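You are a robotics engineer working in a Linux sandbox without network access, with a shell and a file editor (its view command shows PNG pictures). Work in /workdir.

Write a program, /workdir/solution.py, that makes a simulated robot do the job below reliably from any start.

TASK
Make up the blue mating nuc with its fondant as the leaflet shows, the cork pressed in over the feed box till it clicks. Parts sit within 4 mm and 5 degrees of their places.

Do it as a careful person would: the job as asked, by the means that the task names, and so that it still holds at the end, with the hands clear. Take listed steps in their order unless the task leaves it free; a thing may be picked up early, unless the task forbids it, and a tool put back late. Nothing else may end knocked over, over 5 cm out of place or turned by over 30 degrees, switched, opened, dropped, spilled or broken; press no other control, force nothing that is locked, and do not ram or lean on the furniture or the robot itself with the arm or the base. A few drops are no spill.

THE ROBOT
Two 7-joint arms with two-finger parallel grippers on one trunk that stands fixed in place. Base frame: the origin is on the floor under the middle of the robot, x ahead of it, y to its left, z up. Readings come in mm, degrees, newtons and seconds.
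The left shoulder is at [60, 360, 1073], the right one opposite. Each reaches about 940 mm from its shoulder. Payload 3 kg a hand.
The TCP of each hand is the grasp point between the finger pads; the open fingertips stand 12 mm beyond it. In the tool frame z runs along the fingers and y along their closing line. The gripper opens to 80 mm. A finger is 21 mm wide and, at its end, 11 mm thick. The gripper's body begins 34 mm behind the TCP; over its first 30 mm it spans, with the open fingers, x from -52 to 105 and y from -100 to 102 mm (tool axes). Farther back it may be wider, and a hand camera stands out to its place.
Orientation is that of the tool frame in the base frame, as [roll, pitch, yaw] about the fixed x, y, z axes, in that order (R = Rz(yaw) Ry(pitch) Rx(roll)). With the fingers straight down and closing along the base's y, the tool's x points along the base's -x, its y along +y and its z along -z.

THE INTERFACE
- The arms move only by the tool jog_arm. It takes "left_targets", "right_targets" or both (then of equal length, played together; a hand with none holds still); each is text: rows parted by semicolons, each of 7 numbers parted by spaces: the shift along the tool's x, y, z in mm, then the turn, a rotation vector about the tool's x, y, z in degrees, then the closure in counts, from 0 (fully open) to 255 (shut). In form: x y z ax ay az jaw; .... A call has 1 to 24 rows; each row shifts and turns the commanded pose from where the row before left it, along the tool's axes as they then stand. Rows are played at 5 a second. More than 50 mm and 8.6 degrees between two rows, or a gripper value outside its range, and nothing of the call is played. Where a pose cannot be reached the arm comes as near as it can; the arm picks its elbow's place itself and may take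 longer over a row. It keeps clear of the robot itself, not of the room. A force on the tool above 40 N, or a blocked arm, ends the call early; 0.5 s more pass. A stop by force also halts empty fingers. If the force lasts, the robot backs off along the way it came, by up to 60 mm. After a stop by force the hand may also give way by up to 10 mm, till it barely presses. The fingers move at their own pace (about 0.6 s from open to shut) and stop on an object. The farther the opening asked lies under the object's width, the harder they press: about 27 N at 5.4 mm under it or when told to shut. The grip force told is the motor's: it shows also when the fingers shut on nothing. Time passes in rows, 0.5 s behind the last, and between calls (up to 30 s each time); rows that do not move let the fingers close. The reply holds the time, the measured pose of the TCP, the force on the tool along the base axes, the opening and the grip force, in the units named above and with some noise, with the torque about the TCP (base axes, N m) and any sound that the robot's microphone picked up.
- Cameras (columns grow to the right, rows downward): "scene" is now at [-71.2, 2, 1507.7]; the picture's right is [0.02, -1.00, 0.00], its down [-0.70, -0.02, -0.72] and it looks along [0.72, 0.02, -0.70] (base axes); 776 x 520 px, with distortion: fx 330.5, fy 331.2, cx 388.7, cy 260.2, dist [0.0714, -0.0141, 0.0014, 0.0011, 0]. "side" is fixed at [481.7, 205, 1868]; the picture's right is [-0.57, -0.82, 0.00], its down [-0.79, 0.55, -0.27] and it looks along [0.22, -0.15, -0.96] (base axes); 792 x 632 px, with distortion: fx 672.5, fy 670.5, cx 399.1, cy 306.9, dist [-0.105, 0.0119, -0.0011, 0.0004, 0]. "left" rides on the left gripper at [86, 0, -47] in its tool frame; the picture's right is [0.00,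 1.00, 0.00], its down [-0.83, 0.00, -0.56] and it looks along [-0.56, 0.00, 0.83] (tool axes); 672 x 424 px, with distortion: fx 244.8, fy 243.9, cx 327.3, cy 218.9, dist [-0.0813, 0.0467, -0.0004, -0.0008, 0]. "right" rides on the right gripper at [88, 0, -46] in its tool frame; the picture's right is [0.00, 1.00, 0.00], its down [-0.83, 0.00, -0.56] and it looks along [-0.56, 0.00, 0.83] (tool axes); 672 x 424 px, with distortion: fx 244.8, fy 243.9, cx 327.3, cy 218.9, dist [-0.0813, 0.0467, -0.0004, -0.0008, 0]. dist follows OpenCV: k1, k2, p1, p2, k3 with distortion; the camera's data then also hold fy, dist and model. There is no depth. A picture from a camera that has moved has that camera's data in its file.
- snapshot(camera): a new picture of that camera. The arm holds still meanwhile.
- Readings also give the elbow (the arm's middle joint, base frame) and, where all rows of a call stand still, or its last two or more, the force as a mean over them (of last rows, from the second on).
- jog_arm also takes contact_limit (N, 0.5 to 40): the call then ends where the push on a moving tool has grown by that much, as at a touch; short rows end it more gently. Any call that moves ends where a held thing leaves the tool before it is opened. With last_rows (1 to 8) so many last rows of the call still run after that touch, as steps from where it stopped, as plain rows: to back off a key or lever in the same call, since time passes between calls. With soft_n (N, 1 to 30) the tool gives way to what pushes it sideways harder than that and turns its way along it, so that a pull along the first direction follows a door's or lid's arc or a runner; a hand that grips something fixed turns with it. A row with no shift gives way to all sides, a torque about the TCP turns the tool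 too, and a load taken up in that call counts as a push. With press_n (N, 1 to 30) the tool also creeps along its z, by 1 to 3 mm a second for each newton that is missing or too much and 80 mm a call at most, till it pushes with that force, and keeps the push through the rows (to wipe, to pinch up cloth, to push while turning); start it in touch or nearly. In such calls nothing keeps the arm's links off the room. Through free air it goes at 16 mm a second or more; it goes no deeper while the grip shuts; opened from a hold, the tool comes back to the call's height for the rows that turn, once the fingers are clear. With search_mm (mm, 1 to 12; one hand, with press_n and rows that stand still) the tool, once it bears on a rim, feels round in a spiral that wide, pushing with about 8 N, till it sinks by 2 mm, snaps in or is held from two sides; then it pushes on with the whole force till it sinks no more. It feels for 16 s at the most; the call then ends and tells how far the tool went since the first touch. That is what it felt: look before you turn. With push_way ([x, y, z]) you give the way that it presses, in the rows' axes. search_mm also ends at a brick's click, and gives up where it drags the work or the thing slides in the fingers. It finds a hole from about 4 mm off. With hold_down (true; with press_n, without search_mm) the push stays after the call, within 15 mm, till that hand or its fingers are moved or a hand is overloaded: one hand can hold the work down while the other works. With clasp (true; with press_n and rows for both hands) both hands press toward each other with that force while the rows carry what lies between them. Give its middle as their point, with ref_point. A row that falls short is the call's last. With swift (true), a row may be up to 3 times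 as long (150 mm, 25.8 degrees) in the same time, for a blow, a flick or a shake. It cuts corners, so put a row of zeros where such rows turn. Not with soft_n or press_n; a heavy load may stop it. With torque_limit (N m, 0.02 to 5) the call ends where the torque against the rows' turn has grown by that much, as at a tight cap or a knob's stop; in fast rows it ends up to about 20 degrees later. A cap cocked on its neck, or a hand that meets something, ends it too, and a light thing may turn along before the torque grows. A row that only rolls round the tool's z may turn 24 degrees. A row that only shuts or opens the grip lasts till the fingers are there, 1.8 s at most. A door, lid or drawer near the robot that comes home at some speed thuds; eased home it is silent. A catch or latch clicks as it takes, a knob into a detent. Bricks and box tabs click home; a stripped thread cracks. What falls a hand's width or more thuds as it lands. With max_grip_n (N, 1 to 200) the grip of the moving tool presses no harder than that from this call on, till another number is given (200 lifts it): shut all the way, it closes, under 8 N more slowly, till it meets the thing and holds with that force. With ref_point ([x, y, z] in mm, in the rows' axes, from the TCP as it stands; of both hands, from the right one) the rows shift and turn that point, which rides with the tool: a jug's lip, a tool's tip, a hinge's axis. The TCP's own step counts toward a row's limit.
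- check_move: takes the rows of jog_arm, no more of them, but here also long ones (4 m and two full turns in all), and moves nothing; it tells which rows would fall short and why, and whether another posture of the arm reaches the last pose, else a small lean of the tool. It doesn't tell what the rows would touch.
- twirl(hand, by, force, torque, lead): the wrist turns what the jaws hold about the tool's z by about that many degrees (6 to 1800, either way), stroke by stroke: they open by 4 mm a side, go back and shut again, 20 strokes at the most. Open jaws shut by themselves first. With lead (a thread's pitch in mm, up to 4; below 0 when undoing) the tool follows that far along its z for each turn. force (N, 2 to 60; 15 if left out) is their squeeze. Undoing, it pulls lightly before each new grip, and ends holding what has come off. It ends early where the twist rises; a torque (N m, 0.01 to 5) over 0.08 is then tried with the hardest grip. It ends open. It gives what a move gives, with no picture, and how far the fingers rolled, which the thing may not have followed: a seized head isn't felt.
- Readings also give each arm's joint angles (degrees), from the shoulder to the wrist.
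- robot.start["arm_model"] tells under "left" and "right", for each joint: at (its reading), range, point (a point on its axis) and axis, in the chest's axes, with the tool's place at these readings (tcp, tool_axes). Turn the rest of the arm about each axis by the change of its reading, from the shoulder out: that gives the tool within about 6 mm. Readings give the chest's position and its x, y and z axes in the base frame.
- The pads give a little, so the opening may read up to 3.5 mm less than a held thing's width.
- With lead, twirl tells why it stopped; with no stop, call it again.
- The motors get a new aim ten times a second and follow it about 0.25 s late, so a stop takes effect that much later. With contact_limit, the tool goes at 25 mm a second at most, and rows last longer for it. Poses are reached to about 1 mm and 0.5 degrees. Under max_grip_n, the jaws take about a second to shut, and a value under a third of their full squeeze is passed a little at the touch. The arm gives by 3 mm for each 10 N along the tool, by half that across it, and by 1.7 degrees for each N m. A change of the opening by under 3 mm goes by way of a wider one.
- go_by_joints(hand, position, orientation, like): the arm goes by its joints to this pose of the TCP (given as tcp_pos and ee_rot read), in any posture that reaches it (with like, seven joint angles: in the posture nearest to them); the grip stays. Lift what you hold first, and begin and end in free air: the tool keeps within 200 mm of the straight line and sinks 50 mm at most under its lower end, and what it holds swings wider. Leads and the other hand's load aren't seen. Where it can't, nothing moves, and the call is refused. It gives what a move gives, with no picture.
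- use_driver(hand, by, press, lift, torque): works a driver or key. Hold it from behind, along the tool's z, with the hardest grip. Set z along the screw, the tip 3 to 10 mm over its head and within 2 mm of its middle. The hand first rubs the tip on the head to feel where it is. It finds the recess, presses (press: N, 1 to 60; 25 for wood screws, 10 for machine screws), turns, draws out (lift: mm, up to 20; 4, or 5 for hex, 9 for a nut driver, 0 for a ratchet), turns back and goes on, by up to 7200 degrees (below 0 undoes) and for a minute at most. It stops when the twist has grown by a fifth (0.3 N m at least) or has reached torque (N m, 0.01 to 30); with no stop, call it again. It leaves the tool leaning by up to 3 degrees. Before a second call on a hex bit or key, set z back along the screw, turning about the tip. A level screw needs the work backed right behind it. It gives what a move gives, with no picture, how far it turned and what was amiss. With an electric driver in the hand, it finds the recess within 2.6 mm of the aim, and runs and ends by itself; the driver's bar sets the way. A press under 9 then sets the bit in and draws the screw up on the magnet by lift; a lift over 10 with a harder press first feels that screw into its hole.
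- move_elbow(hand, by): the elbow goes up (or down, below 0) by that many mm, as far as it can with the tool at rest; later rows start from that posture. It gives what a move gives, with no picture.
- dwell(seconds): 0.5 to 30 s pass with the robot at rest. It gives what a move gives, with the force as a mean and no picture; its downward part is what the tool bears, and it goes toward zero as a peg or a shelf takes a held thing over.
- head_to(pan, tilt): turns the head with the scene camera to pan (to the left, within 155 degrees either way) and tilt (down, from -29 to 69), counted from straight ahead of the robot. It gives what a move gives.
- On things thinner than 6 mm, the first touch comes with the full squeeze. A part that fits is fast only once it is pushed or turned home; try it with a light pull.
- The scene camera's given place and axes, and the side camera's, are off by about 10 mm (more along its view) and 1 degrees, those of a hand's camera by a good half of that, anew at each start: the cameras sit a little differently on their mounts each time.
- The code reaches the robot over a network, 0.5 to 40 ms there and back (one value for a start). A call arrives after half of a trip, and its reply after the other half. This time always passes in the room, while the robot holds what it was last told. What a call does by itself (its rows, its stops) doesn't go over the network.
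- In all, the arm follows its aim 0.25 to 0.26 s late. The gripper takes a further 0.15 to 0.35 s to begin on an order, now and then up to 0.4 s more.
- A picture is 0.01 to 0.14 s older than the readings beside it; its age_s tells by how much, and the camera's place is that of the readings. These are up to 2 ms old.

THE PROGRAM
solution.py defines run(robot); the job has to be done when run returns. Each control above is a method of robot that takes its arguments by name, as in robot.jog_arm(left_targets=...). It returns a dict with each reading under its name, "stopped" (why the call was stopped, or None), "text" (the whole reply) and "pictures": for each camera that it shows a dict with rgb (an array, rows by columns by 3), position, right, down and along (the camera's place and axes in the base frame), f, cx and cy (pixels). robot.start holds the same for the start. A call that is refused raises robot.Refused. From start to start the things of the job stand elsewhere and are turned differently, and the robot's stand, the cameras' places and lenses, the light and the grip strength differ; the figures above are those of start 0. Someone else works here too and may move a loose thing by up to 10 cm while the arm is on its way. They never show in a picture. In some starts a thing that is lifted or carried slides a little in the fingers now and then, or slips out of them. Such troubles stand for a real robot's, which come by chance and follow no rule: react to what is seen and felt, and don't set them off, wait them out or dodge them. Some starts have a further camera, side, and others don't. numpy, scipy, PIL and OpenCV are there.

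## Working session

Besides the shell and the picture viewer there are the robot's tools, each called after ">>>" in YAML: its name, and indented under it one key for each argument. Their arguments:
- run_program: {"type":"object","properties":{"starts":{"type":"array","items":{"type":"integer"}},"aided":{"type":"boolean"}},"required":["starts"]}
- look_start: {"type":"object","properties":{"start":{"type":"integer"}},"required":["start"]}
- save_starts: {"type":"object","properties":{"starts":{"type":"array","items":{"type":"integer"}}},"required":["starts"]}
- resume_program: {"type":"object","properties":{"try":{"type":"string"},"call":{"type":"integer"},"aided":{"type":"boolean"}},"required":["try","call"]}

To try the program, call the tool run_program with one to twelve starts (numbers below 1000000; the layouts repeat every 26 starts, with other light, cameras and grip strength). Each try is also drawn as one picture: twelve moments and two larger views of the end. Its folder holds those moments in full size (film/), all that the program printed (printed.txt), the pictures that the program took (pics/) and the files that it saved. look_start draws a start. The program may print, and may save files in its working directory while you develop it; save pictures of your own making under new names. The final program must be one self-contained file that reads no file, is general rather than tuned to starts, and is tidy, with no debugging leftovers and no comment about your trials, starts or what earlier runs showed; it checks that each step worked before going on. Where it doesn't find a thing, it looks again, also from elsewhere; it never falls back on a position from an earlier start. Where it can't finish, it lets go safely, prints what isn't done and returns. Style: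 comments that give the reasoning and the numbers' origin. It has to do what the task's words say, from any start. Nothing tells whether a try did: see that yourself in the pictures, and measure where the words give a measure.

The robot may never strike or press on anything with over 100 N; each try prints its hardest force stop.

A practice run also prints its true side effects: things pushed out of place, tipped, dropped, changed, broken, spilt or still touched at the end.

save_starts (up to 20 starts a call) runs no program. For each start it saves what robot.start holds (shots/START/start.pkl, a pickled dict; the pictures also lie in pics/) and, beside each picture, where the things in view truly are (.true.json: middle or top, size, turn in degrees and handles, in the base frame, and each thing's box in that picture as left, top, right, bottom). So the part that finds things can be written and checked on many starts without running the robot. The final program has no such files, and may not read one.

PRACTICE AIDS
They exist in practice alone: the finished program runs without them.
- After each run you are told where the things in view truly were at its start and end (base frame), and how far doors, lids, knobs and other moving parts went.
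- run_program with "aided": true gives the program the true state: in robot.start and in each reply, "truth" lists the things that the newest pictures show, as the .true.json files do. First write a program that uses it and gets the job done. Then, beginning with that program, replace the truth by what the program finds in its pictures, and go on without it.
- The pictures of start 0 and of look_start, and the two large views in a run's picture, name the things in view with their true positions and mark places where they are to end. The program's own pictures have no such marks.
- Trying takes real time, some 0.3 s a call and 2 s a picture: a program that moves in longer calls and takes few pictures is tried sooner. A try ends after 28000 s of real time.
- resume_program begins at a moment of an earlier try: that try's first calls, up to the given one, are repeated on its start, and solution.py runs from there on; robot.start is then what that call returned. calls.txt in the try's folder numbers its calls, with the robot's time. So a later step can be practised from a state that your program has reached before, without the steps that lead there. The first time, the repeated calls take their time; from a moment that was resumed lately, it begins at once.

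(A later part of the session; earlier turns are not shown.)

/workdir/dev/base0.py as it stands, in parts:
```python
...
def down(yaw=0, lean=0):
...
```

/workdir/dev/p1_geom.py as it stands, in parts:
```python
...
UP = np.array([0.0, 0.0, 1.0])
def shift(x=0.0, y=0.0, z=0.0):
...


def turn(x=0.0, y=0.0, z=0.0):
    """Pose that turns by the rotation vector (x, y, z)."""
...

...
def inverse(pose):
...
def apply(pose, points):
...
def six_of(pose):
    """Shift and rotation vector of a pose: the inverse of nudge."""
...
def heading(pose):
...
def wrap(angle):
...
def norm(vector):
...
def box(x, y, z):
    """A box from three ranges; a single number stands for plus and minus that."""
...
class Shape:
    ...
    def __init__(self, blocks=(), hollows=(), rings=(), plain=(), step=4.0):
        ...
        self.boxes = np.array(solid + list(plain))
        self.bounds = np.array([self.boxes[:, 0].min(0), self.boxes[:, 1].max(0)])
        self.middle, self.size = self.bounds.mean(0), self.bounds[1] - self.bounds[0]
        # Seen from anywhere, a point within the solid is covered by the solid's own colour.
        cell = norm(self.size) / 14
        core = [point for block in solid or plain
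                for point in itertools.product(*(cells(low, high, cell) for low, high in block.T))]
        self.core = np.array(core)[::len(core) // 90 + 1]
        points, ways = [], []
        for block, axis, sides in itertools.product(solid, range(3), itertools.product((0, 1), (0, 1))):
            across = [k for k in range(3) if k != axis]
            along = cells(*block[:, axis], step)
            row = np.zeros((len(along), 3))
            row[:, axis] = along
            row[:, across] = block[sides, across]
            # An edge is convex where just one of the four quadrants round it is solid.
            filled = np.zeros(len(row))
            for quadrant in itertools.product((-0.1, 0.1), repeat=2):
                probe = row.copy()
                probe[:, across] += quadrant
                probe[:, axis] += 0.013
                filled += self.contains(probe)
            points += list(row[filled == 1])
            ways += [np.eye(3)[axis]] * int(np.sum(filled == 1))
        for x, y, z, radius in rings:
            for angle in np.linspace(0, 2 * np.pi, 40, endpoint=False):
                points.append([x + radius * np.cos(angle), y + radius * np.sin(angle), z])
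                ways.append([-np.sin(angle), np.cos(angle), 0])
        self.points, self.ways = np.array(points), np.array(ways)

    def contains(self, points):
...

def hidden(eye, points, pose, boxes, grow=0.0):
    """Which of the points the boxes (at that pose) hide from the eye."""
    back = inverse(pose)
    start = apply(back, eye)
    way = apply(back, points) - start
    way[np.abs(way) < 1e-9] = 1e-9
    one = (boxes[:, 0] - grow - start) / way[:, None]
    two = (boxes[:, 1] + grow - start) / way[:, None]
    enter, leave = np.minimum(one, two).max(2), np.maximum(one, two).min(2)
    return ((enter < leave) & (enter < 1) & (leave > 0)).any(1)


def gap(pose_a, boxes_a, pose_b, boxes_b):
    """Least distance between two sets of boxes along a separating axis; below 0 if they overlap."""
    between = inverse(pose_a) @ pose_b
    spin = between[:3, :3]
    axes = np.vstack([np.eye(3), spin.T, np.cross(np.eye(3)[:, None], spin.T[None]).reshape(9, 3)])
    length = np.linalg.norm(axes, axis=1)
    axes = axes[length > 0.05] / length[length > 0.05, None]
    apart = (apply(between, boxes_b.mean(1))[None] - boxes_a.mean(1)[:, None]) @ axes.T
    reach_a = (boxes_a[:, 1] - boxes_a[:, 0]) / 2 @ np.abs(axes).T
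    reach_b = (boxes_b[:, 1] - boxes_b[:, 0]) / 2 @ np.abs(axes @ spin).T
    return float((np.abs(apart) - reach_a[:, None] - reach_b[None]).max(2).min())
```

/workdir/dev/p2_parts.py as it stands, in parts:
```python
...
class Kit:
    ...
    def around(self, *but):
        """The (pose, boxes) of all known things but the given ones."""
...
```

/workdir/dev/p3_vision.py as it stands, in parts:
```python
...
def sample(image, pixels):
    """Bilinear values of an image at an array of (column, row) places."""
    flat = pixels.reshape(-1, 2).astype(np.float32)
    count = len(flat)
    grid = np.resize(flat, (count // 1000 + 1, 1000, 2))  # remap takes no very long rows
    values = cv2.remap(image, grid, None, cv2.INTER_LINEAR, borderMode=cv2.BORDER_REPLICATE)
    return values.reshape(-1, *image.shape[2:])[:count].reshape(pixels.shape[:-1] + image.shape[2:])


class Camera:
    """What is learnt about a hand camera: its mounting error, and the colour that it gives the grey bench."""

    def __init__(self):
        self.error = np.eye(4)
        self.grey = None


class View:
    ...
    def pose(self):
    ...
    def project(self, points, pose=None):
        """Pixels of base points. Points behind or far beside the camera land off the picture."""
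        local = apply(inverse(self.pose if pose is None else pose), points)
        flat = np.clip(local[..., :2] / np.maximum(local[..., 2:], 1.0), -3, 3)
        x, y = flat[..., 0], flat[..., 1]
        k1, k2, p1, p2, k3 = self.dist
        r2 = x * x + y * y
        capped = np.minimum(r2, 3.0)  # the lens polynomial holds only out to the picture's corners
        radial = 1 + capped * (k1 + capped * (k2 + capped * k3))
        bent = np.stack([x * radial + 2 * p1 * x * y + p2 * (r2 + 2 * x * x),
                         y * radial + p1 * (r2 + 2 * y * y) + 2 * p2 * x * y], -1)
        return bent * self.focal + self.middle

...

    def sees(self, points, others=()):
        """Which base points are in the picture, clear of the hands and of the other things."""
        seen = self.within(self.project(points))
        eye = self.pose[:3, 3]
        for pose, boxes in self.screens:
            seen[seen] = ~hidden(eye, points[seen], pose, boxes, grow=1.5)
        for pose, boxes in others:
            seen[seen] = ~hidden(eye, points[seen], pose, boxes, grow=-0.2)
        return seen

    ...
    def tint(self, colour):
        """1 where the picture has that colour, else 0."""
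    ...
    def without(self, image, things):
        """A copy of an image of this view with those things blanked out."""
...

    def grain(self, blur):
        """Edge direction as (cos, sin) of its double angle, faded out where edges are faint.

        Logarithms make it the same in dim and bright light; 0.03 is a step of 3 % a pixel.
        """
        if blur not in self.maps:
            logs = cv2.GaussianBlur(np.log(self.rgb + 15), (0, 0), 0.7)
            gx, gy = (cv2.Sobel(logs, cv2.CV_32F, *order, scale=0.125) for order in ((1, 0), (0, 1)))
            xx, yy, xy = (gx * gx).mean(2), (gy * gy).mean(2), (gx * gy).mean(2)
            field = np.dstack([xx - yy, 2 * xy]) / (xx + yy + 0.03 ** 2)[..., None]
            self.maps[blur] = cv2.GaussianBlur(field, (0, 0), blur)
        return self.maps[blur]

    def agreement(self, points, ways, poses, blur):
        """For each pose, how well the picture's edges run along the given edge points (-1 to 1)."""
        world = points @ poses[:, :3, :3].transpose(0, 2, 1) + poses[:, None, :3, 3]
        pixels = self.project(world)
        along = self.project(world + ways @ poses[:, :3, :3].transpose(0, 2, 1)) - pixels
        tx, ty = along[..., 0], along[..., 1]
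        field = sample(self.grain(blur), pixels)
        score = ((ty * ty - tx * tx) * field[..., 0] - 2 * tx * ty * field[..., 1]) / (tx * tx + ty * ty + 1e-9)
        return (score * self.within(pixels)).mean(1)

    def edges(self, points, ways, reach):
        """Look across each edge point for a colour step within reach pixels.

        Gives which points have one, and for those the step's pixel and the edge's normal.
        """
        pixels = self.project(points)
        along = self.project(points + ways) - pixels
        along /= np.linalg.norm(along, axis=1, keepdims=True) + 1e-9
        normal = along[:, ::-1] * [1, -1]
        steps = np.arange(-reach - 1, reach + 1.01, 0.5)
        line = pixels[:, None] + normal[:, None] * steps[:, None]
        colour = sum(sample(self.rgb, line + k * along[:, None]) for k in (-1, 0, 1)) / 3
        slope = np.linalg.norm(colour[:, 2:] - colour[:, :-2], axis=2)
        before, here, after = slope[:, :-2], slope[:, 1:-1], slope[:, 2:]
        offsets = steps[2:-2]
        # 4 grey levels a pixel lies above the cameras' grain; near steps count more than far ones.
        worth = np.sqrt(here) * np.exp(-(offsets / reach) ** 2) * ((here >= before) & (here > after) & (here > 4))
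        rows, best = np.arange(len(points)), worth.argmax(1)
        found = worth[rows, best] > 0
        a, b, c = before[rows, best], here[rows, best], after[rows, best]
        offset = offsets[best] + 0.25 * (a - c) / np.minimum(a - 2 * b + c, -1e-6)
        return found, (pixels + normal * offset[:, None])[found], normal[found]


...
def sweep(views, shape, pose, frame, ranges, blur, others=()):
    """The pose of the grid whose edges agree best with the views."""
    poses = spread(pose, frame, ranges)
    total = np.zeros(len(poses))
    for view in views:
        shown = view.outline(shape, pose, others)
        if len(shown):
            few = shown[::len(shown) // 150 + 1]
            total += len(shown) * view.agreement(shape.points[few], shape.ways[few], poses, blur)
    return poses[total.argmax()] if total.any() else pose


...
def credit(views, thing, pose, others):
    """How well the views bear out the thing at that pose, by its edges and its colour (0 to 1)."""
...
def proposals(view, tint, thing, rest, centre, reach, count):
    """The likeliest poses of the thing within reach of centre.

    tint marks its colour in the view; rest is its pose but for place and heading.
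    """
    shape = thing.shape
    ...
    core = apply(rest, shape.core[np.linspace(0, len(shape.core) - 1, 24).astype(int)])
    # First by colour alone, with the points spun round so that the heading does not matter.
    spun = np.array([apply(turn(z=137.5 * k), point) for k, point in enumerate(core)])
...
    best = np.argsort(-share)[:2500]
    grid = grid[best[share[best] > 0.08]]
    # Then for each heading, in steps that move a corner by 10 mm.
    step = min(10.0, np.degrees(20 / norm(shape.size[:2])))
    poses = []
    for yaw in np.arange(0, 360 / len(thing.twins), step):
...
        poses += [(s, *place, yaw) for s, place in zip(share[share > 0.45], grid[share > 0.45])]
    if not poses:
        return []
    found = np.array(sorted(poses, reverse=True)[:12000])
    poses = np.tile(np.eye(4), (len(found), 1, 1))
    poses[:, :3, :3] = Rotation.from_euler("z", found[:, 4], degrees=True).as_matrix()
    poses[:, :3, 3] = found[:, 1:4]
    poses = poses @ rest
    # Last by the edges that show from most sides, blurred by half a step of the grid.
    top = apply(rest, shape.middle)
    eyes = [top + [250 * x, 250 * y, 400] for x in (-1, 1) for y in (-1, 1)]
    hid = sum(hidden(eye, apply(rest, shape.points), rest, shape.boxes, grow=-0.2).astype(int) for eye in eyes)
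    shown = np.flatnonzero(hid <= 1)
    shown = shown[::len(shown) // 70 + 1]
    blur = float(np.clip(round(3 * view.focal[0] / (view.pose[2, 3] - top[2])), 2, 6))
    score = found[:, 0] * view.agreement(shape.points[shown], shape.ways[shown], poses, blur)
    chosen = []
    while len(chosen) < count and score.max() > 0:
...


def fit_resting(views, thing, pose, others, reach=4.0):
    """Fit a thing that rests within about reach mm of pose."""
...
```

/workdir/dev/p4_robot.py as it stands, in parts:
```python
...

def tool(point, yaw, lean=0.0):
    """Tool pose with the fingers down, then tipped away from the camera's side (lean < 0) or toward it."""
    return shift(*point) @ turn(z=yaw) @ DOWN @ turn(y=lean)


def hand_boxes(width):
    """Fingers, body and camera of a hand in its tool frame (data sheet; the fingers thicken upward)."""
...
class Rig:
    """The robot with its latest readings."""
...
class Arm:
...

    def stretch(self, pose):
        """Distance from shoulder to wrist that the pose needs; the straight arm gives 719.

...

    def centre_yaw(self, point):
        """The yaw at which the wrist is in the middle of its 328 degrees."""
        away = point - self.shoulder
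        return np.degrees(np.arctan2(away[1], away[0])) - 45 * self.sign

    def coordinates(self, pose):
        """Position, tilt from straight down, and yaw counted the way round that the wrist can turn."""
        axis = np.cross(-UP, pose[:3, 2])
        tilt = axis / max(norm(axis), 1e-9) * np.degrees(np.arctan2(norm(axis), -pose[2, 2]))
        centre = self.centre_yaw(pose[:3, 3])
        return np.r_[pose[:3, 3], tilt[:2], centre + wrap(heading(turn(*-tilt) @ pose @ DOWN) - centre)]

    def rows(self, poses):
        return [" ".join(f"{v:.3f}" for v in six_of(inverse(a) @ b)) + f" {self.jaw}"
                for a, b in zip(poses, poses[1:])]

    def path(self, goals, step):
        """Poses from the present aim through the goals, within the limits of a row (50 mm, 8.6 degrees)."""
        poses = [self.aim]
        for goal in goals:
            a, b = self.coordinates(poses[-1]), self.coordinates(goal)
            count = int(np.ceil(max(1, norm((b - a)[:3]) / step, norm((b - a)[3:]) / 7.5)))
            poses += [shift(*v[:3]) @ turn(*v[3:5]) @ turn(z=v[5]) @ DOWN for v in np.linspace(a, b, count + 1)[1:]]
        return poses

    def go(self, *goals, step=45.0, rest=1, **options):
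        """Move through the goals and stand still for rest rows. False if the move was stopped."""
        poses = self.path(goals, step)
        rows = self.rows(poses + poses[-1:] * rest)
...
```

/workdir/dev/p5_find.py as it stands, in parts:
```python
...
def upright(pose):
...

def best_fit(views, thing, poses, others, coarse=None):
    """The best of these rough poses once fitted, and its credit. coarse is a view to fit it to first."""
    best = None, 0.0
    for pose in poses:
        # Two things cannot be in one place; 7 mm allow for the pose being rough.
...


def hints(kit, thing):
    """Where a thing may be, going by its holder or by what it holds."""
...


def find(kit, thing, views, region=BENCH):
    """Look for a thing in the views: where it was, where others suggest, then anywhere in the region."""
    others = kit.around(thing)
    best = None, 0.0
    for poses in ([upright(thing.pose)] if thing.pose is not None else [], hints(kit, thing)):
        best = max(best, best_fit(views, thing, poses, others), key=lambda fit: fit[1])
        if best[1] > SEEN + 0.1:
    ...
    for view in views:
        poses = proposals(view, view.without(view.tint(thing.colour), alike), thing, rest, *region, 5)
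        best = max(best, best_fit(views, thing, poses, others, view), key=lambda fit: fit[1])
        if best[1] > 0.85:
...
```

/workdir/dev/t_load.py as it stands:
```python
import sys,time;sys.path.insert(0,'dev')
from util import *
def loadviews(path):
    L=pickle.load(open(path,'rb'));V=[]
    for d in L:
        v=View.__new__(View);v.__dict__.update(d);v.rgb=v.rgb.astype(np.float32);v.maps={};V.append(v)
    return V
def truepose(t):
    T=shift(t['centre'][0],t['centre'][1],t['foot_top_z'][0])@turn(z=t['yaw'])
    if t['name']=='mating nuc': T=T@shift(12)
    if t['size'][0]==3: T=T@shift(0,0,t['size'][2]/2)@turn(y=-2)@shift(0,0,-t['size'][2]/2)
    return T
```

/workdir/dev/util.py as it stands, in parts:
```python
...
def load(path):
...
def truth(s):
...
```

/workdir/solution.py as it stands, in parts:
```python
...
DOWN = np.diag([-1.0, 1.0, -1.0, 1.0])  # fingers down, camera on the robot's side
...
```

View /workdir/tmp/a.png

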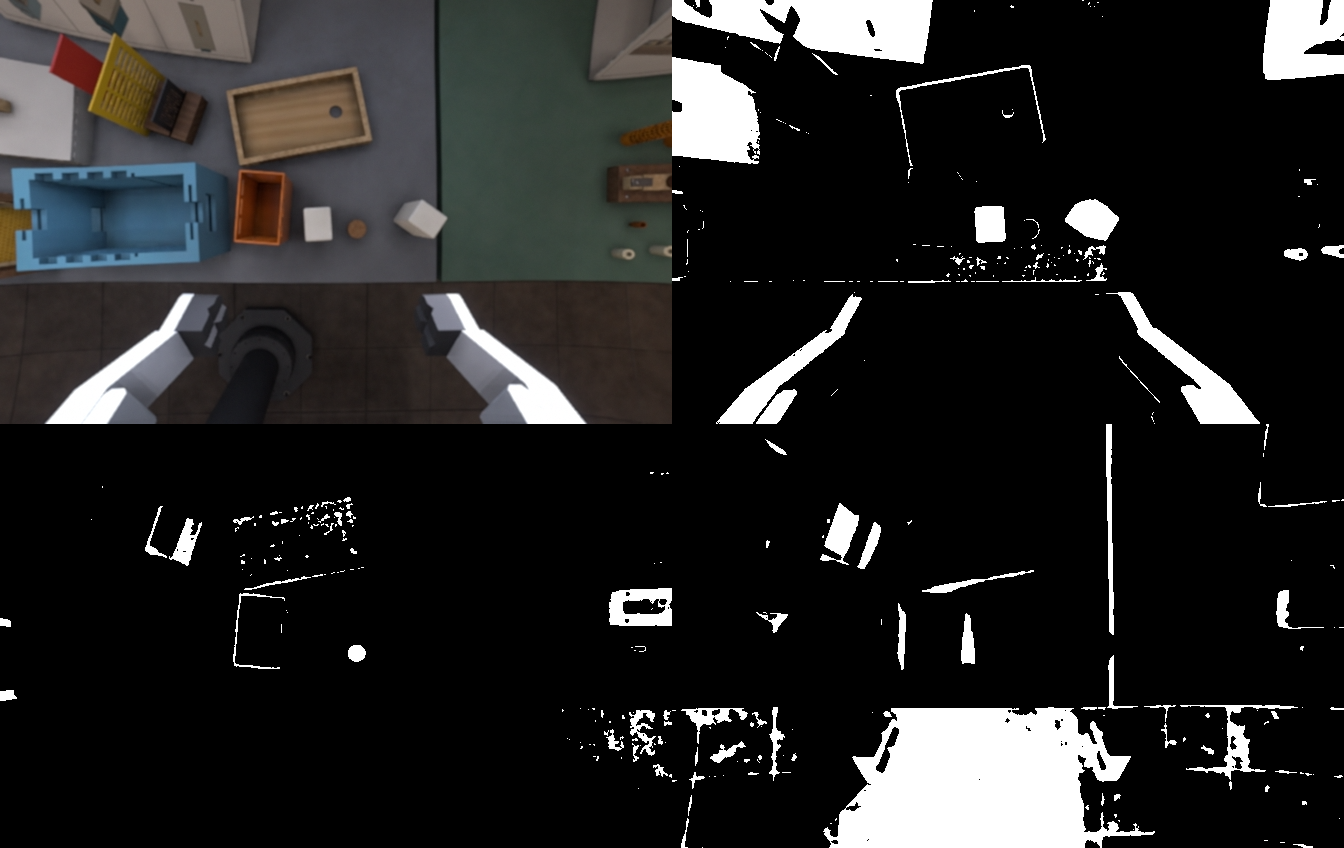

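```bash
cd /workdir; python3 - <<'E'
s=open('dev/p1_geom.py').read()
old=s[s.index('def hidden('):s.index('def gap(')]
s=s.replace(old,'''def hidden(eye, points, pose, boxes, grow=0.0):
    """Which of the points the boxes (at that pose) hide from the eye."""
    back = inverse(pose)
    start = apply(back, eye)
    way = (apply(back, points) - start).T
    pace = 1 / np.where(np.abs(way) < 1e-9, 1e-9, way)[:, :, None]

    def hits(low, high, rays):
        one, two = (low - grow - start).T[:, None] * pace[:, rays], (high + grow - start).T[:, None] * pace[:, rays]
        enter, leave = np.minimum(one, two).max(0), np.maximum(one, two).min(0)
        return ((enter < leave) & (enter < 1) & (leave > 0)).any(1)

    # Most rays miss even the box round them all.
    hit = hits(boxes[:, 0].min(0)[None], boxes[:, 1].max(0)[None], slice(None))
    if hit.any():
        hit[hit] = hits(boxes[:, 0], boxes[:, 1], hit)
    return hit


''')
open('dev/p1_geom.py','w').write(s)
s=open('dev/p3_vision.py').read()
old=s[s.index('        local = apply(inverse(self.pose if'):s.index('    def sees(')]
s=s.replace(old,'''        back = inverse(self.pose if pose is None else pose)
        local = back[:3, :3] @ np.reshape(points, (-1, 3)).T + back[:3, 3:]
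        x, y = np.clip(local[:2] / np.maximum(local[2], 1.0), -3, 3)
        k1, k2, p1, p2, k3 = self.dist
        r2 = x * x + y * y
        capped = np.minimum(r2, 3.0)  # the lens polynomial holds only out to the picture's corners
        radial = 1 + capped * (k1 + capped * (k2 + capped * k3)) + 2 * p1 * y + 2 * p2 * x
        pixels = np.empty((len(x), 2))
        pixels[:, 0] = (x * radial + p2 * r2) * self.focal[0] + self.middle[0]
        pixels[:, 1] = (y * radial + p1 * r2) * self.focal[1] + self.middle[1]
        return pixels.reshape(*np.shape(points)[:-1], 2)

    def within(self, pixels, margin=4):
        column, row = pixels[..., 0], pixels[..., 1]
        return (column > margin) & (row > margin) & (column < self.size[0] - 1 - margin) & (row < self.size[1] - 1 - margin)

''')
old=s[s.index("    # First by colour alone"):s.index("    poses = np.tile(np.eye(4), (len(found)")]
s=s.replace(old,'''    # First by colour alone, with the points spun round so that the heading does not matter.
    spun = np.array([apply(turn(z=137.5 * k), point) for k, point in enumerate(core)])
    share = view.values(tint, grid[:, None] + spun).mean(1)
    grid, share = grid[share > 0.08], share[share > 0.08]
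    # The same colour all round speaks for something larger, such as the leaflet.
    top = apply(rest, shape.middle)
    ring = np.array([apply(turn(z=angle), [0.75 * norm(shape.size), 0, top[2]]) for angle in range(0, 360, 30)])
    alone = 1 - 0.9 * view.values(tint, grid[:, None] + ring).mean(1)
    best = np.argsort(-share * alone)[:1200]
    grid, alone = grid[best], alone[best]
    # Then for each heading, in steps that move a corner by 10 mm.
    found = np.zeros((0, 5))
    for yaw in np.arange(0, 360 / len(thing.twins), min(10.0, np.degrees(20 / norm(shape.size[:2])))):
        share = view.values(tint, grid[:, None] + apply(turn(z=yaw), core)).mean(1)
        found = np.vstack([found, np.c_[share * alone, grid, np.full(len(grid), yaw)][share > 0.45]])
    if not len(found):
        return []
    found = found[np.argsort(-found[:, 0])[:5000]]
''').replace('''    top = apply(rest, shape.middle)
    eyes''','''    eyes''')
s=s.replace('''    flat = pixels.reshape(-1, 2).astype(np.float32)
    count = len(flat)
    grid = np.resize(flat, (count // 1000 + 1, 1000, 2))  # remap takes no very long rows
    values = cv2.remap(image, grid, None,''','''    count = pixels.size // 2
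    grid = np.zeros((count // 200 + 1, 200, 2), np.float32)  # remap takes no very long rows
    grid.reshape(-1, 2)[:count] = pixels.reshape(-1, 2)
    values = cv2.remap(image, grid, None,''')
open('dev/p3_vision.py','w').write(s)
E
export OMP_NUM_THREADS=1 OPENBLAS_NUM_THREADS=1; python3 dev/t_find.py 1 2 3 8 > tmp/o1 & python3 dev/t_find.py 9 10 18 22; wait; cat tmp/o1
```

```text
9 10s roo 0.81 | inn 0.92 | com 1.00 | com 0.97 | com 0.77 | com 0.70 | fra 0.76 | fee 0.95 | que 0.85 | slo 0.71 | ent 0.92 | ven 0.88 | fon 0.87 | fon 0.86 | cor 0.90
10 12s roo 0.82 | inn 0.93 | com 0.99 | com 0.83 | com 0.76 | com 0.71 | fra 0.76 | fee 0.97 | que 0.81 | slo 0.73 | ent 0.85 | ven 0.78 | fon 0.93 | fon 0.92 | cor 0.97
18 11s roo 0.68 | inn 0.91 | com 1.00 | com 0.99 | com 0.87 | com 0.72 | fra 0.72 ? | fee 0.80 | que 0.81 | slo 0.84 ? | ent 0.86 | ven 0.77 | fon 0.84 | fon 0.53 BAD [ -57.9 -977.9   -0.     0.     0.     1.4] | cor 1.00
22 11s roo 0.88 | inn 0.80 | com 0.97 | com 0.97 | com 0.88 | com 0.70 | fra 0.80 | fee 0.89 | que 0.79 BAD [ 5.3  1.   0.1  0.1 -3.2  0.2] | slo 0.79 | ent 0.90 | ven 0.81 | fon 0.89 | fon 0.78 | cor 0.76
1 11s roo 0.89 | inn 0.99 | com 1.00 | com 0.99 | com 0.76 | com 0.68 | fra 0.77 | fee 0.81 | que 0.89 | slo 0.74 ? | ent 0.88 | ven 0.86 | fon 0.91 | fon 0.90 | cor 0.89
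2 13s roo 0.91 | inn 0.97 | com 1.00 | com 0.99 | com 0.87 | com 0.68 | fra 0.75 | fee 0.98 | que 0.81 | slo 0.83 ? | ent 0.92 | ven 0.90 | fon 0.98 | fon 0.94 | cor 0.85
3 11s roo 0.81 | inn 0.79 | com 1.00 | com 0.97 | com 0.92 | com 0.69 | fra 0.70 | fee 0.65 | que 0.75 | slo 0.72 | ent 0.75 | ven 0.71 BAD [-3.9 -0.5 -0.2 -0.   2.6 -0.7] | fon 0.94 | fon 0.89 | cor 1.00
8 11s roo 0.85 | inn 0.96 | com 0.94 | com 0.94 | com 0.88 | com 0.72 | fra 0.74 | fee 0.99 | que 0.76 | slo 0.78 ? | ent 0.84 | ven 0.86 | fon 0.99 | fon 0.86 | cor 1.00
```

```bash
cd /workdir; cp dev/t_find.py tmp/t.py; cat >> tmp/t.py <<'E'
    th=kit.fondant[1]; th.pose=None; print(six_of(kit.fondant[0].pose)); oth=kit.around(th)
    v=V[1]
    for p in proposals(v,v.without(v.tint(WHITE),[kit.roof,kit.fondant[0]]),th,shift(z=740),*BENCH,5):
        q=fit_resting([v],th,p,oth); r=fit_resting(V[:2],th,q,oth)
        print(six_of(p),six_of(q),credit([v],th,q,oth),six_of(r),[credit([u],th,r,oth) for u in V[:2]],credit(V[:2],th,r,oth))
E
python3 tmp/t.py 18 | tail -6
```

```text
[ 656.04 -444.39  740.13    0.      0.     55.31]
[974.  42. 740.   0.   0.  50.] [971.97  48.05 740.03   0.     0.    57.04] 0.22365172393620014 [976.51  51.97 739.97   0.     0.    47.23] [np.float64(0.2421875), np.float64(0.15190863173182417)] 0.20636653900146484
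[ 980. -120.  740.    0.    0.  100.] [ 982.43 -119.96  740.      0.      0.     90.83] 0.3684210526315789 [ 982.88 -120.11  740.      0.      0.     86.06] [np.float64(0.168), np.float64(0.39869281045751637)] 0.2949640287769784
[986.  60. 740.   0.   0.  50.] [987.67  64.68 740.     0.     0.    42.19] 0.16878171630625455 [985.4   59.2  739.93   0.     0.    51.64] [np.float64(0.3963963963963964), np.float64(0.23626644736842106)] 0.31838721441991125
[974. 120. 740.   0.   0. 150.] [970.48 125.92 739.99   0.     0.   151.46] 0.34816477820277214 [970.44 123.54 740.1    0.     0.   148.28] [np.float64(0.08807684294879436), np.float64(0.2557563781738281)] 0.13581804798117705
[992. 150. 740.   0.   0. 150.] [987.38 147.57 740.     0.     0.   155.81] 0.6068958682673318 [987.45 148.36 740.09   0.     0.   155.4 ] [np.float64(0.2692307692307692), np.float64(0.610807115518594)] 0.4207650273224044
```

```bash
cd /workdir; python3 - <<'E'
s=open('dev/p3_vision.py').read()
old=s[s.index('    def grain(self, blur):'):s.index('        world = points @ poses')]
s=s.replace(old,'''    def grain(self, blur):
        """The picture's edge directions. Logarithms make them the same in dim and bright light."""
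        if blur not in self.maps:
            self.maps[blur] = directions(np.log(self.rgb + 15), blur)
        return self.maps[blur]

    def agreement(self, points, ways, poses, grain):
        """For each pose, how well the grain runs along the given edge points (-1 to 1)."""
''').replace("field = sample(self.grain(blur), pixels)","field = sample(grain, pixels)")
s=s.replace('''class Camera:''','''def directions(image, blur):
    """Edge directions as (cos, sin) of their double angle, faded out under a slope of 0.03 a pixel."""
    smooth = cv2.GaussianBlur(image, (0, 0), 0.7)
    gx, gy = (np.atleast_3d(cv2.Sobel(smooth, cv2.CV_32F, *order, scale=0.125)) for order in ((1, 0), (0, 1)))
    xx, yy, xy = (gx * gx).mean(2), (gy * gy).mean(2), (gx * gy).mean(2)
    return cv2.GaussianBlur(np.dstack([xx - yy, 2 * xy]) / (xx + yy + 0.03 ** 2)[..., None], (0, 0), blur)


class Camera:''')
s=s.replace("shape.ways[few], poses, blur)","shape.ways[few], poses, view.grain(blur))")
s=s.replace('''    score = found[:, 0] * view.agreement(shape.points[shown], shape.ways[shown], poses, blur)
''','''    grain = view.grain(blur) / 2 + directions(tint, blur)  # the outline of its colour tells the most
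    score = found[:, 0] * view.agreement(shape.points[shown], shape.ways[shown], poses, grain)
''')
open('dev/p3_vision.py','w').write(s)
s=open('dev/p5_find.py').read()
s=s.replace("*region, 5)","*region, 7)")
open('dev/p5_find.py','w').write(s)
E
export OMP_NUM_THREADS=1 OPENBLAS_NUM_THREADS=1; python3 tmp/t.py 18 | tail -8 | cut -c1-150; python3 dev/t_find.py 1 2 3 8 > tmp/o1 & python3 dev/t_find.py 9 10 22; wait; cat tmp/o1
```

```text
18 13s roo 0.68 | inn 0.91 | com 1.00 | com 0.99 | com 0.87 | com 0.72 | fra 0.72 ? | fee 0.80 | que 0.81 | slo 0.84 ? | ent 0.86 | ven 0.77 | fon 0.8
[ 656.04 -444.39  740.13    0.      0.     55.31]
[974.  42. 740.   0.   0.  50.] [971.97  48.05 740.03   0.     0.    57.04] 0.22365172393620014 [976.51  51.97 739.97   0.     0.    47.23] [np.float6
[986.  60. 740.   0.   0.  50.] [987.67  64.68 740.     0.     0.    42.19] 0.16878171630625455 [985.4   59.2  739.93   0.     0.    51.64] [np.float6
[974. 120. 740.   0.   0. 150.] [970.48 125.92 739.99   0.     0.   151.46] 0.34816477820277214 [970.44 123.54 740.1    0.     0.   148.28] [np.float6
[974.  30. 740.   0.   0. 130.] [973.3   31.11 739.99   0.     0.   128.13] 0.2338799141174139 [977.3   33.29 739.98   0.     0.   122.22] [np.float64
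[992. 144. 740.   0.   0. 150.] [987.43 146.57 740.     0.     0.   153.85] 0.5916561745107174 [987.81 148.43 740.04   0.     0.   153.83] [np.float64
9 11s roo 0.81 | inn 0.92 | com 1.00 | com 0.97 | com 0.77 | com 0.70 | fra 0.75 | fee 0.95 | que 0.85 | slo 0.71 | ent 0.92 | ven 0.87 | fon 0.87 | fon 0.86 | cor 0.89
10 13s roo 0.82 | inn 0.93 | com 0.99 | com 0.83 | com 0.76 | com 0.71 | fra 0.76 | fee 0.97 | que 0.81 | slo 0.73 | ent 0.85 | ven 0.78 | fon 0.93 | fon 0.92 | cor 0.97
22 15s roo 0.88 | inn 0.80 | com 0.97 | com 0.97 | com 0.88 | com 0.70 | fra 0.80 | fee 0.89 | que 0.79 BAD [ 5.3  0.9  0.1  0.  -3.2  0.2] | slo 0.79 | ent 0.89 | ven 0.81 | fon 0.89 | fon 0.78 3s | cor 0.76
1 12s roo 0.89 | inn 0.99 | com 1.00 | com 0.99 | com 0.76 | com 0.68 | fra 0.77 | fee 0.81 | que 0.89 | slo 0.75 ? | ent 0.89 | ven 0.86 | fon 0.91 | fon 0.93 | cor 0.86
2 13s roo 0.91 | inn 0.97 | com 1.00 | com 0.99 | com 0.87 | com 0.68 | fra 0.75 | fee 0.98 | que 0.81 | slo 0.83 ? | ent 0.92 | ven 0.89 | fon 0.98 | fon 0.94 | cor 0.85
3 15s roo 0.82 | inn 0.79 | com 1.00 | com 0.97 | com 0.92 | com 0.69 | fra 0.70 | fee 0.65 | que 0.75 3s | slo 0.72 | ent 0.75 | ven 0.71 BAD [-3.9 -0.5 -0.2 -0.   2.6 -0.7] | fon 0.94 | fon 0.90 | cor 0.95
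8 13s roo 0.85 | inn 0.96 | com 0.94 | com 0.94 | com 0.88 | com 0.72 | fra 0.74 | fee 0.99 | que 0.76 | slo 0.78 ? | ent 0.83 | ven 0.86 | fon 0.99 | fon 0.86 | cor 1.00
```

```bash
cd /workdir; cp dev/t_find.py tmp/t.py; cat >> tmp/t.py <<'E'
    th=kit.fondant[1]; th.pose=None; oth=kit.around(th); v=V[1]
    t=v.without(v.tint(WHITE),[kit.roof,kit.fondant[0]]); P=shift(649,-272,740)@turn(z=3)
    print(v.values(t,apply(P,FONDANT.core)).mean(), credit([v],th,P,oth), credit(V[:2],th,P,oth),[round(gap(P,FONDANT.boxes,*o)) for o in oth])
    for p in proposals(v,t,th,shift(z=740),(650,-270),(60,60),3): print(six_of(p))
    for Q in [P]+proposals(v,t,th,shift(z=740),*BENCH,2):
        print(six_of(Q),[v.agreement(FONDANT.points,FONDANT.ways,Q[None],g) for g in (v.grain(2.),directions(t,2.))])
E
python3 tmp/t.py 18 | tail -7
```

```text
1.0 0.696969696969697 0.696969696969697 [149, 423, 103, 511, 556, 466, 601, 453, 33, 333, 251, 388, 278, 120, 32]
[ 650. -276.  740.    0.    0.    0.]
[ 632. -264.  740.    0.    0.   50.]
[ 632. -264.  740.    0.    0.  130.]
[ 649. -272.  740.    0.    0.    3.] [array([0.19]), array([0.09])]
[974.  42. 740.   0.   0.  50.] [array([0.25]), array([0.18])]
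[986.  60. 740.   0.   0.  50.] [array([0.22]), array([0.11])]
```

```bash
cd /workdir; python3 - <<'E'
s=open('dev/p1_geom.py').read()
s=s.replace("points, ways = [], []","points, ways, outs = [], [], []  # each point, its edge's direction, and the signs of its two faces")
s=s.replace('''            ways += [np.eye(3)[axis]] * int(np.sum(filled == 1))
''','''            ways += [np.eye(3)[axis]] * int(np.sum(filled == 1))
            outs += [(2 * np.array(sides) - 1) @ np.eye(3)[across]] * int(np.sum(filled == 1))
''').replace('''                ways.append([-np.sin(angle), np.cos(angle), 0])
        self.points, self.ways = np.array(points), np.array(ways)''','''                ways.append([-np.sin(angle), np.cos(angle), 0])
                outs.append(UP)
        self.points, self.ways, self.outs = np.array(points), np.array(ways), np.array(outs)''')
open('dev/p1_geom.py','w').write(s)
s=open('dev/p3_vision.py').read()
old=s[s.index('    def agreement('):s.index('    def edges(')]
s=s.replace(old,'''    def agreement(self, shape, some, poses, grain):
        """For each pose, how well the grain runs along some edge points of the shape (-1 to 1)."""
        spins = poses[:, :3, :3].transpose(0, 2, 1)
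        world = shape.points[some] @ spins + poses[:, None, :3, 3]
        pixels = self.project(world)
        along = self.project(world + shape.ways[some] @ spins) - pixels
        tx, ty = along[..., 0], along[..., 1]
        field = sample(grain, pixels)
        score = ((ty * ty - tx * tx) * field[..., 0] - 2 * tx * ty * field[..., 1]) / (tx * tx + ty * ty + 1e-9)
        # An edge counts only if one of its faces is turned to the camera.
        eyes = (self.pose[:3, 3] - poses[:, None, :3, 3]) @ poses[:, :3, :3]
        facing = ((eyes - shape.points[some]) * shape.outs[some] > 0).any(2)
        return (score * facing * self.within(pixels)).sum(1) / (facing.sum(1) + 1)

''')
s=s.replace("view.agreement(shape.points[few], shape.ways[few], poses,","view.agreement(shape, few, poses,").replace("view.agreement(shape.points[shown], shape.ways[shown], poses, grain)","view.agreement(shape, shown[::len(shown) // 90 + 1], poses, grain)").replace('''    shown = np.flatnonzero(hid <= 1)
    shown = shown[::len(shown) // 70 + 1]
''','''    shown = np.flatnonzero(hid <= 2)
''').replace("edges that show from most sides","edges that show from half of all sides")
open('dev/p3_vision.py','w').write(s)
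E
export OMP_NUM_THREADS=1 OPENBLAS_NUM_THREADS=1; python3 dev/t_find.py 1 2 3 8 > tmp/o1 & python3 dev/t_find.py 9 10 18 22; wait; cat tmp/o1
```

```text
9 20s roo 0.81 3s | inn 0.92 | com 1.00 | com 0.97 | com 0.77 | com 0.70 | fra 0.76 | fee 0.95 | que 0.85 | slo 0.71 | ent 0.92 | ven 0.87 | fon 0.87 | fon 0.86 3s | cor 0.89
10 22s roo 0.82 3s | inn 0.93 | com 0.99 | com 0.83 | com 0.76 | com 0.71 | fra 0.76 | fee 0.97 | que 0.81 4s | slo 0.73 | ent 0.85 | ven 0.78 | fon 0.93 | fon 0.92 3s | cor 0.97
18 20s roo 0.68 | inn 0.91 | com 1.00 | com 0.99 | com 0.87 | com 0.72 | fra 0.73 ? | fee 0.80 3s | que 0.81 4s | slo 0.84 ? | ent 0.86 | ven 0.77 | fon 0.84 | fon 0.67 | cor 1.00
22 20s roo 0.88 | inn 0.80 | com 0.97 | com 0.97 | com 0.88 | com 0.70 | fra 0.80 | fee 0.89 | que 0.82 BAD [-261.4 -155.9    9.     0.1    3.7    5.3] | slo 0.44 | ent 0.69 BAD [ 3.2  1.  -0.2  0.2 -2.   0.4] | ven 0.66 BAD [-4.8  0.8 -0.1  0.   4.   0. ] | fon 0.89 | fon 0.78 | cor 0.76
1 22s roo 0.89 | inn 0.99 | com 1.00 | com 0.99 | com 0.76 | com 0.68 | fra 0.77 | fee 0.81 | que 0.89 | slo 0.75 ? | ent 0.89 | ven 0.86 | fon 0.91 | fon 0.90 3s | cor 0.86
2 22s roo 0.91 | inn 0.97 4s | com 1.00 | com 0.99 | com 0.87 | com 0.68 | fra 0.75 | fee 0.98 | que 0.81 4s | slo 0.83 ? | ent 0.92 | ven 0.89 | fon 0.98 | fon 0.94 3s | cor 0.85
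3 18s roo 0.82 3s | inn 0.79 3s | com 1.00 | com 0.97 | com 0.92 | com 0.69 | fra 0.69 | fee 0.65 | que 0.76 3s | slo 0.73 | ent 0.76 | ven 0.70 BAD [-3.9 -0.6 -0.2 -0.   2.7 -0.8] | fon 0.94 | fon 0.89 | cor 0.95
8 15s roo 0.85 | inn 0.96 | com 0.94 | com 0.91 | com 0.88 | com 0.72 | fra 0.75 | fee 0.99 | que 0.76 | slo 0.77 ? | ent 0.84 | ven 0.86 | fon 0.99 | fon 0.86 | cor 1.00
```

```bash
cd /workdir; python3 - <<'E'
s=open('dev/p5_find.py').read()
old=s[s.index('def best_fit'):s.index('def hints')]
s=s.replace(old,'''def best_fit(kit, thing, views, poses, coarse=None):
    """The best of these rough poses once fitted, and its credit. coarse is a view to fit them to first."""
    others = kit.around(thing)
    strangers = kit.around(thing, thing.holder, *(held for held in kit.things if held.holder is thing))

    def clashes(pose, slack):
        return any(gap(pose, thing.shape.boxes, *other) < -slack for other in strangers)

    best = None, 0.0
    for pose in poses:
        # Two things cannot be in one place, give or take the error of a rough and of a fitted pose.
        if not clashes(pose, 8):
            if coarse:
                pose = fit_resting([coarse], thing, pose, others)
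            pose = fit_resting(views, thing, pose, others)
            worth = credit(views, thing, pose, others)
            if worth > best[1] and not clashes(pose, 3):
                best = pose, worth
    return best


''').replace("    others = kit.around(thing)\n    best = None, 0.0\n    for poses in","    best = None, 0.0\n    for poses in").replace("best_fit(views, thing, poses, others)","best_fit(kit, thing, views, poses)").replace("best_fit(views, thing, poses, others, view)","best_fit(kit, thing, views, poses, view)")
open('dev/p5_find.py','w').write(s)
E
cat > dev/p6_plan.py <<'E'
# ---------------------------------------------------------------------------
# Choosing a hand and a grip
# ---------------------------------------------------------------------------
BENCH_TOP = (np.eye(4), np.array([box((500, 1200), 1000, (0, TABLE))]))
CRUISE = TABLE + RIM + 35  # nothing on the bench is higher than the nuc with its cover and cork
RELEASE = 7.0  # how far the fingers open to let go


def raised(pose, by):
    return shift(z=by) @ pose


def room(pose, boxes, obstacles):
    """Clearance between a set of boxes and the obstacles."""
    return min([gap(pose, boxes, *obstacle) for obstacle in obstacles if norm(obstacle[0][:2, 3] - pose[:2, 3]) < 380]
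               + [gap(pose, boxes, *BENCH_TOP)])


def headroom(pose, boxes, obstacles, margin=1.5):
    """How far the boxes have to be raised to keep that margin from the obstacles."""
    rise = 0.0
    while (short := margin - room(raised(pose, rise), boxes, obstacles)) > 0.05:
        rise += max(short, 0.7)
    return rise


class Plan:
    """Which arm takes a thing by which grip, how far its fingers open for it, and which way round it is put down."""

    def __init__(self, arm, grip, twin, price):
        self.arm, self.grip, self.twin, self.price = arm, grip, twin, price
        self.opening = None


def plan_move(arms, kit, thing, seat):
    """The cheapest way to take the thing to its seat, or None.

    The price adds up strain on the arm, tight clearance, and the fall left when the fingers cannot follow it down.
    """
    start = upright(thing.pose)
    lift = CRUISE - start[2, 3]
    plans = []
    for arm, grip in itertools.product(arms, thing.grips):
        take = start @ grip.pose
        price = grip.price + max(arm.strain(take), arm.strain(raised(take, lift)))
        if price < np.inf:
            for twin in thing.twins:
                put = seat @ twin @ grip.pose
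                plans.append(Plan(arm, grip, twin, price + max(arm.strain(put), arm.strain(raised(put, 120)))))
    others, best, rooms = kit.around(thing), None, {}
    for plan in sorted(plans, key=lambda plan: plan.price):
        if plan.price >= (best.price if best else np.inf):
            break
        grip = plan.grip
        if grip not in rooms:
            take = start @ grip.pose
            rooms[grip] = max((min(room(take, hand_boxes(opening), others), margin + 1), opening)
                              for margin in (8, 6, 4) for opening in [min(80, grip.width + 2 * margin)])
            if gap(take, hand_boxes(rooms[grip][1]), start, thing.shape.boxes) < 1.5:
                rooms[grip] = 0, 0
        clear, plan.opening = rooms[grip]
        if clear > 2.5:
            fall = headroom(seat @ plan.twin @ grip.pose, hand_boxes(grip.width + RELEASE), others)
            plan.price += (9 - clear) / 2 + fall / 4
            if not best or plan.price < best.price:
                best = plan
    return best
E
python3 - <<'E'
s=open('/workdir/dev/p4_robot.py').read()
old=s[s.index('    def stretch('):s.index('    def rows(')]
s=s.replace(old,'''    def centre_yaw(self, point):
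        """The yaw at which the wrist is in the middle of its 328 degrees."""
        away = point - self.shoulder
        return np.degrees(np.arctan2(away[1], away[0])) - 45 * self.sign

    def strain(self, pose):
        """0 for a pose within easy reach, a few points near the arm's limits, infinite beyond them.

        The last joint's axis is met 207 behind the TCP, the wrist lies 88 beside that
        point, and the straight arm spans 719 from shoulder to wrist (arm_model).
        """
        flange = pose[:3, 3] - 207 * pose[:3, 2] - self.shoulder
        along = flange @ pose[:3, 2]
        stretch = np.hypot(along, np.sqrt(flange @ flange - along ** 2) - 88)
        roll = abs(wrap(heading(pose @ DOWN) - self.centre_yaw(pose[:3, 3])))
        if stretch > 712 or roll > 155:
            return np.inf
        return max(0, stretch - 680) / 6 + max(0, roll - 120) / 12

    def coordinates(self, pose):
        """Position, tilt from straight down, and yaw counted the way round that the wrist can turn."""
        axis = np.cross(-UP, pose[:3, 2])
        tilt = axis / max(norm(axis), 1e-9) * np.degrees(np.arctan2(norm(axis), -pose[2, 2]))
        yaw, centre = heading(turn(*-tilt) @ pose @ DOWN), self.centre_yaw(pose[:3, 3])
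        # The tilt turns along with the yaw, which keeps a held thing upright all the way.
        return np.r_[pose[:3, 3], apply(turn(z=-yaw), tilt)[:2], centre + wrap(yaw - centre)]

''').replace("turn(*v[3:5]) @ turn(z=v[5]) @ DOWN","turn(z=v[5]) @ turn(*v[3:5]) @ DOWN")
s=s.replace('''def tool(point, yaw, lean=0.0):
    """Tool pose with the fingers down, then tipped away from the camera's side (lean < 0) or toward it."""''','''def tool(point, yaw, lean=0.0):
    """Tool pose with the fingers down, then tipped toward the camera's side. At yaw 0 the camera is nearest the robot."""''')
open('/workdir/dev/p4_robot.py','w').write(s)
E
cat > dev/t_plan.py <<'E'
exec(open('dev/t_load.py').read())
for f in ['p1_geom','p2_parts','p3_vision','p4_robot','p5_find','p6_plan']: exec(open(f'dev/{f}.py').read())
def truekit(s):
    kit=Kit();T=truth(s);used=[]
    for th in kit.things:
        for i,t in enumerate(T):
            if (t['name']=='mating nuc' if th is kit.nuc else th.name in t['name']) and i not in used: th.pose=truepose(t);used.append(i);break
    kit.block.pose=upright(kit.excluder.pose)@shift(0,0,-6)
    if kit.stand.pose is None: kit.stand.pose=shift(*np.mean([f.pose[:3,3] for f in kit.frames],0))@turn(z=heading(kit.frames[0].pose))@shift(z=-24)
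    return kit
class Rb: pass
if __name__=='__main__':
  for s in map(int,sys.argv[1:]):
    rb=Rb();rb.start=pickle.load(open(f'shots/{s}/start.pkl','rb'));g=Rig(rb);kit=truekit(s);N=kit.nuc.pose;out=[];t0=time.time()
    seq=[(kit.gate,N@shift(GATE_X,0,8)),(kit.excluder,kit.block.pose@shift(-55,0,6)),(kit.vent,N@shift(VENT_X,0,50)),(kit.excluder,N@shift(EXCLUDER_X,0,10)),(kit.feed_box,N@shift(FEED_X,0,10))]
    seq+=[(f,N@shift(FEED_X,y,12.5)) for f,y in zip(kit.fondant,(23.5,-23.5))]+[(f,N@shift(x,0,26)) for f,x in zip(kit.frames,FRAME_XS)]
    seq+=[(kit.cover,N@shift(z=120)),(kit.cork,N@shift(70,0,120)),(kit.roof,N@shift(z=111))]
    for th,seat in seq:
        p=plan_move(g.arms,kit,th,seat)
        if p:
            c=p.arm.coordinates(upright(th.pose)@p.grip.pose)
            out.append('%s %s%d/%.0f'%(th.name.split()[0][:4],p.arm.side[0].upper(),round(c[4]),p.price))
        else: out.append(th.name.upper()+'!!!')
        th.pose=seat
    print(s,'%.0fs'%(time.time()-t0),' '.join(out))
E
export OMP_NUM_THREADS=1 OPENBLAS_NUM_THREADS=1; python3 dev/t_plan.py $(seq 0 12) > tmp/o1 & python3 dev/t_plan.py $(seq 13 25) > tmp/o2; wait; cat tmp/o1 tmp/o2
```

```text
0 15s entr L15/2 quee L25/2 vent R25/7 quee L15/2 feed R0/5 fond R0/8 fond R0/8 comb L0/3 comb L0/3 comb L0/3 comb L0/2 inne R0/3 cork R-20/4 ROOF!!!
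1 10s entr L15/2 quee L20/2 vent L30/8 quee L15/2 feed R0/5 fond R0/8 fond R0/8 comb L0/3 comb L0/3 comb L0/3 comb L0/2 inne R0/5 cork R0/0 roof L-15/6
2 13s entr R30/7 quee R-30/5 vent R-40/9 quee R30/5 feed R0/7 fond R0/8 fond R0/8 comb L0/3 comb L0/3 comb L0/3 comb L0/2 inne R0/2 cork R0/0 roof L0/2
3 9s entr L30/6 quee R30/5 vent R15/5 quee L30/3 feed R0/6 fond R0/8 fond R0/8 comb L0/3 comb L0/3 comb L0/3 comb L-5/3 inne R0/4 cork R0/0 roof L-5/2
4 12s entr L-10/1 quee L15/2 vent L25/6 quee L10/1 feed R0/5 fond R0/8 fond R0/8 comb L0/3 comb L0/3 comb L0/3 comb L0/2 INNER COVER!!! cork R0/0 ROOF!!!
5 18s entr R-40/8 quee R-40/4 vent R-30/7 quee R-40/4 feed R0/5 fond R0/8 fond R-15/10 comb L0/3 comb L0/3 comb L0/3 comb L0/2 inne R0/2 cork R0/0 roof L-5/5
6 13s entr R15/3 quee R15/2 vent R5/2 quee R15/2 feed R-10/9 fond R0/8 fond R0/8 comb L0/3 comb L0/3 comb L0/3 comb L0/2 inne R0/3 cork R0/0 ROOF!!!
7 14s entr L35/7 quee R35/5 vent R-35/8 quee L35/4 FEED BOX!!! fond R0/8 fond R0/8 comb L0/3 comb L0/3 comb L0/3 comb L0/2 inne R0/2 cork R0/0 ROOF!!!
8 11s entr R15/3 quee R15/2 vent R10/3 quee R20/2 feed R0/5 fond R0/8 fond R25/12 comb L0/3 comb R0/4 comb R0/3 comb R0/2 inne R0/5 cork R0/0 roof L-20/6
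9 18s entr L-10/1 quee L15/2 vent L20/6 quee L-10/1 feed L0/5 fond R0/8 fond R0/8 comb L0/3 comb L0/3 comb L0/3 comb L0/2 inne R0/2 cork L-20/5 roof L0/4
10 9s entr L20/4 quee L40/4 vent R-40/14 quee L20/2 feed R0/5 fond R0/8 fond R0/8 comb L0/3 comb L0/3 comb L0/3 comb L0/2 inne R0/2 cork R0/0 roof L0/4
11 10s entr R15/2 quee R15/2 vent R0/1 quee R15/2 feed R5/9 fond R0/8 fond R0/8 comb L0/3 comb L0/3 comb L0/3 comb L0/2 inne R0/5 cork R0/0 roof L-5/3
12 11s entr L-10/1 quee L15/2 vent R15/4 quee L-10/1 feed R0/5 fond R0/8 fond R0/8 comb L0/3 comb L0/3 comb L0/3 comb L0/2 inne R0/4 cork R-5/1 ROOF!!!
13 12s entr L15/2 quee L20/2 vent R10/6 quee L15/2 feed R0/5 fond R0/8 fond R0/8 comb L0/3 comb L0/3 comb L0/3 comb L0/2 inne R0/2 cork R0/0 roof L0/5
14 12s entr L-35/7 quee R45/4 vent R5/2 quee L-35/4 feed R0/5 fond R0/8 fond R0/8 comb L0/3 comb L0/3 comb L0/3 comb L0/2 inne R0/2 cork R0/0 roof L5/4
15 10s entr L-10/2 quee L20/2 vent L30/8 quee L15/2 feed L0/7 fond R0/8 fond R0/8 comb L0/3 comb L0/3 comb L0/3 comb L0/2 inne R0/2 cork R0/0 roof L0/3
16 11s entr L15/3 quee L25/2 vent R30/7 quee L20/2 feed R0/5 fond R0/8 fond R0/8 comb L0/3 comb L0/3 comb L0/3 comb L0/2 inne R0/2 cork R0/0 roof L0/4
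17 12s entr L15/3 quee L20/2 vent R10/3 quee L15/2 feed R0/5 fond R0/8 fond R0/8 comb L0/3 comb L0/3 comb L0/3 comb L0/2 inne R0/2 cork R0/0 roof L0/1
18 14s entr L-35/7 quee L-35/4 vent L30/11 quee L-35/4 feed R0/5 fond R0/8 fond R0/8 comb L0/3 comb L0/3 comb L0/3 comb L0/2 inne R0/2 cork R0/0 roof L0/5
19 11s entr L15/4 quee L25/3 vent R15/5 quee L20/2 feed R0/5 fond R0/8 fond R0/8 comb L0/3 comb L0/3 comb L0/3 comb L0/2 inne R0/2 cork R0/0 roof L-5/5
20 16s entr L15/2 quee L30/5 vent R30/10 quee L15/2 feed R0/5 fond R0/8 fond R0/8 comb L0/3 comb L0/3 comb L0/3 comb L0/2 inne R0/2 cork R0/0 roof L0/4
21 12s entr L20/4 quee L40/4 vent R-35/9 quee L20/2 feed R0/5 fond R0/8 fond R0/8 comb L0/3 comb L0/3 comb L0/3 comb L0/2 inne R0/2 cork R0/0 roof L0/5
22 10s entr L-5/1 quee L10/1 vent L15/4 quee L-5/1 feed L0/5 fond L0/8 fond R0/8 comb L0/3 comb L0/3 comb L0/3 comb L0/2 inne R-5/9 cork R0/0 ROOF!!!
23 11s entr L30/6 quee L40/4 vent R10/3 quee L30/4 feed R0/5 fond R0/8 fond R0/8 comb L0/3 comb L0/3 comb L0/3 comb L0/2 inne R0/3 cork R0/0 roof L-15/5
24 12s entr L-5/0 quee L10/1 vent L15/4 quee L-5/0 feed L0/7 fond L0/8 fond R0/8 comb L0/3 comb L0/3 comb L0/3 comb L0/2 INNER COVER!!! cork R0/0 ROOF!!!
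25 12s entr L20/4 quee L40/4 vent R-40/11 quee L20/2 feed R0/5 fond R0/8 fond R0/8 comb L0/3 comb L0/3 comb L0/3 comb L0/2 inne R0/2 cork R0/0 roof L0/0
```

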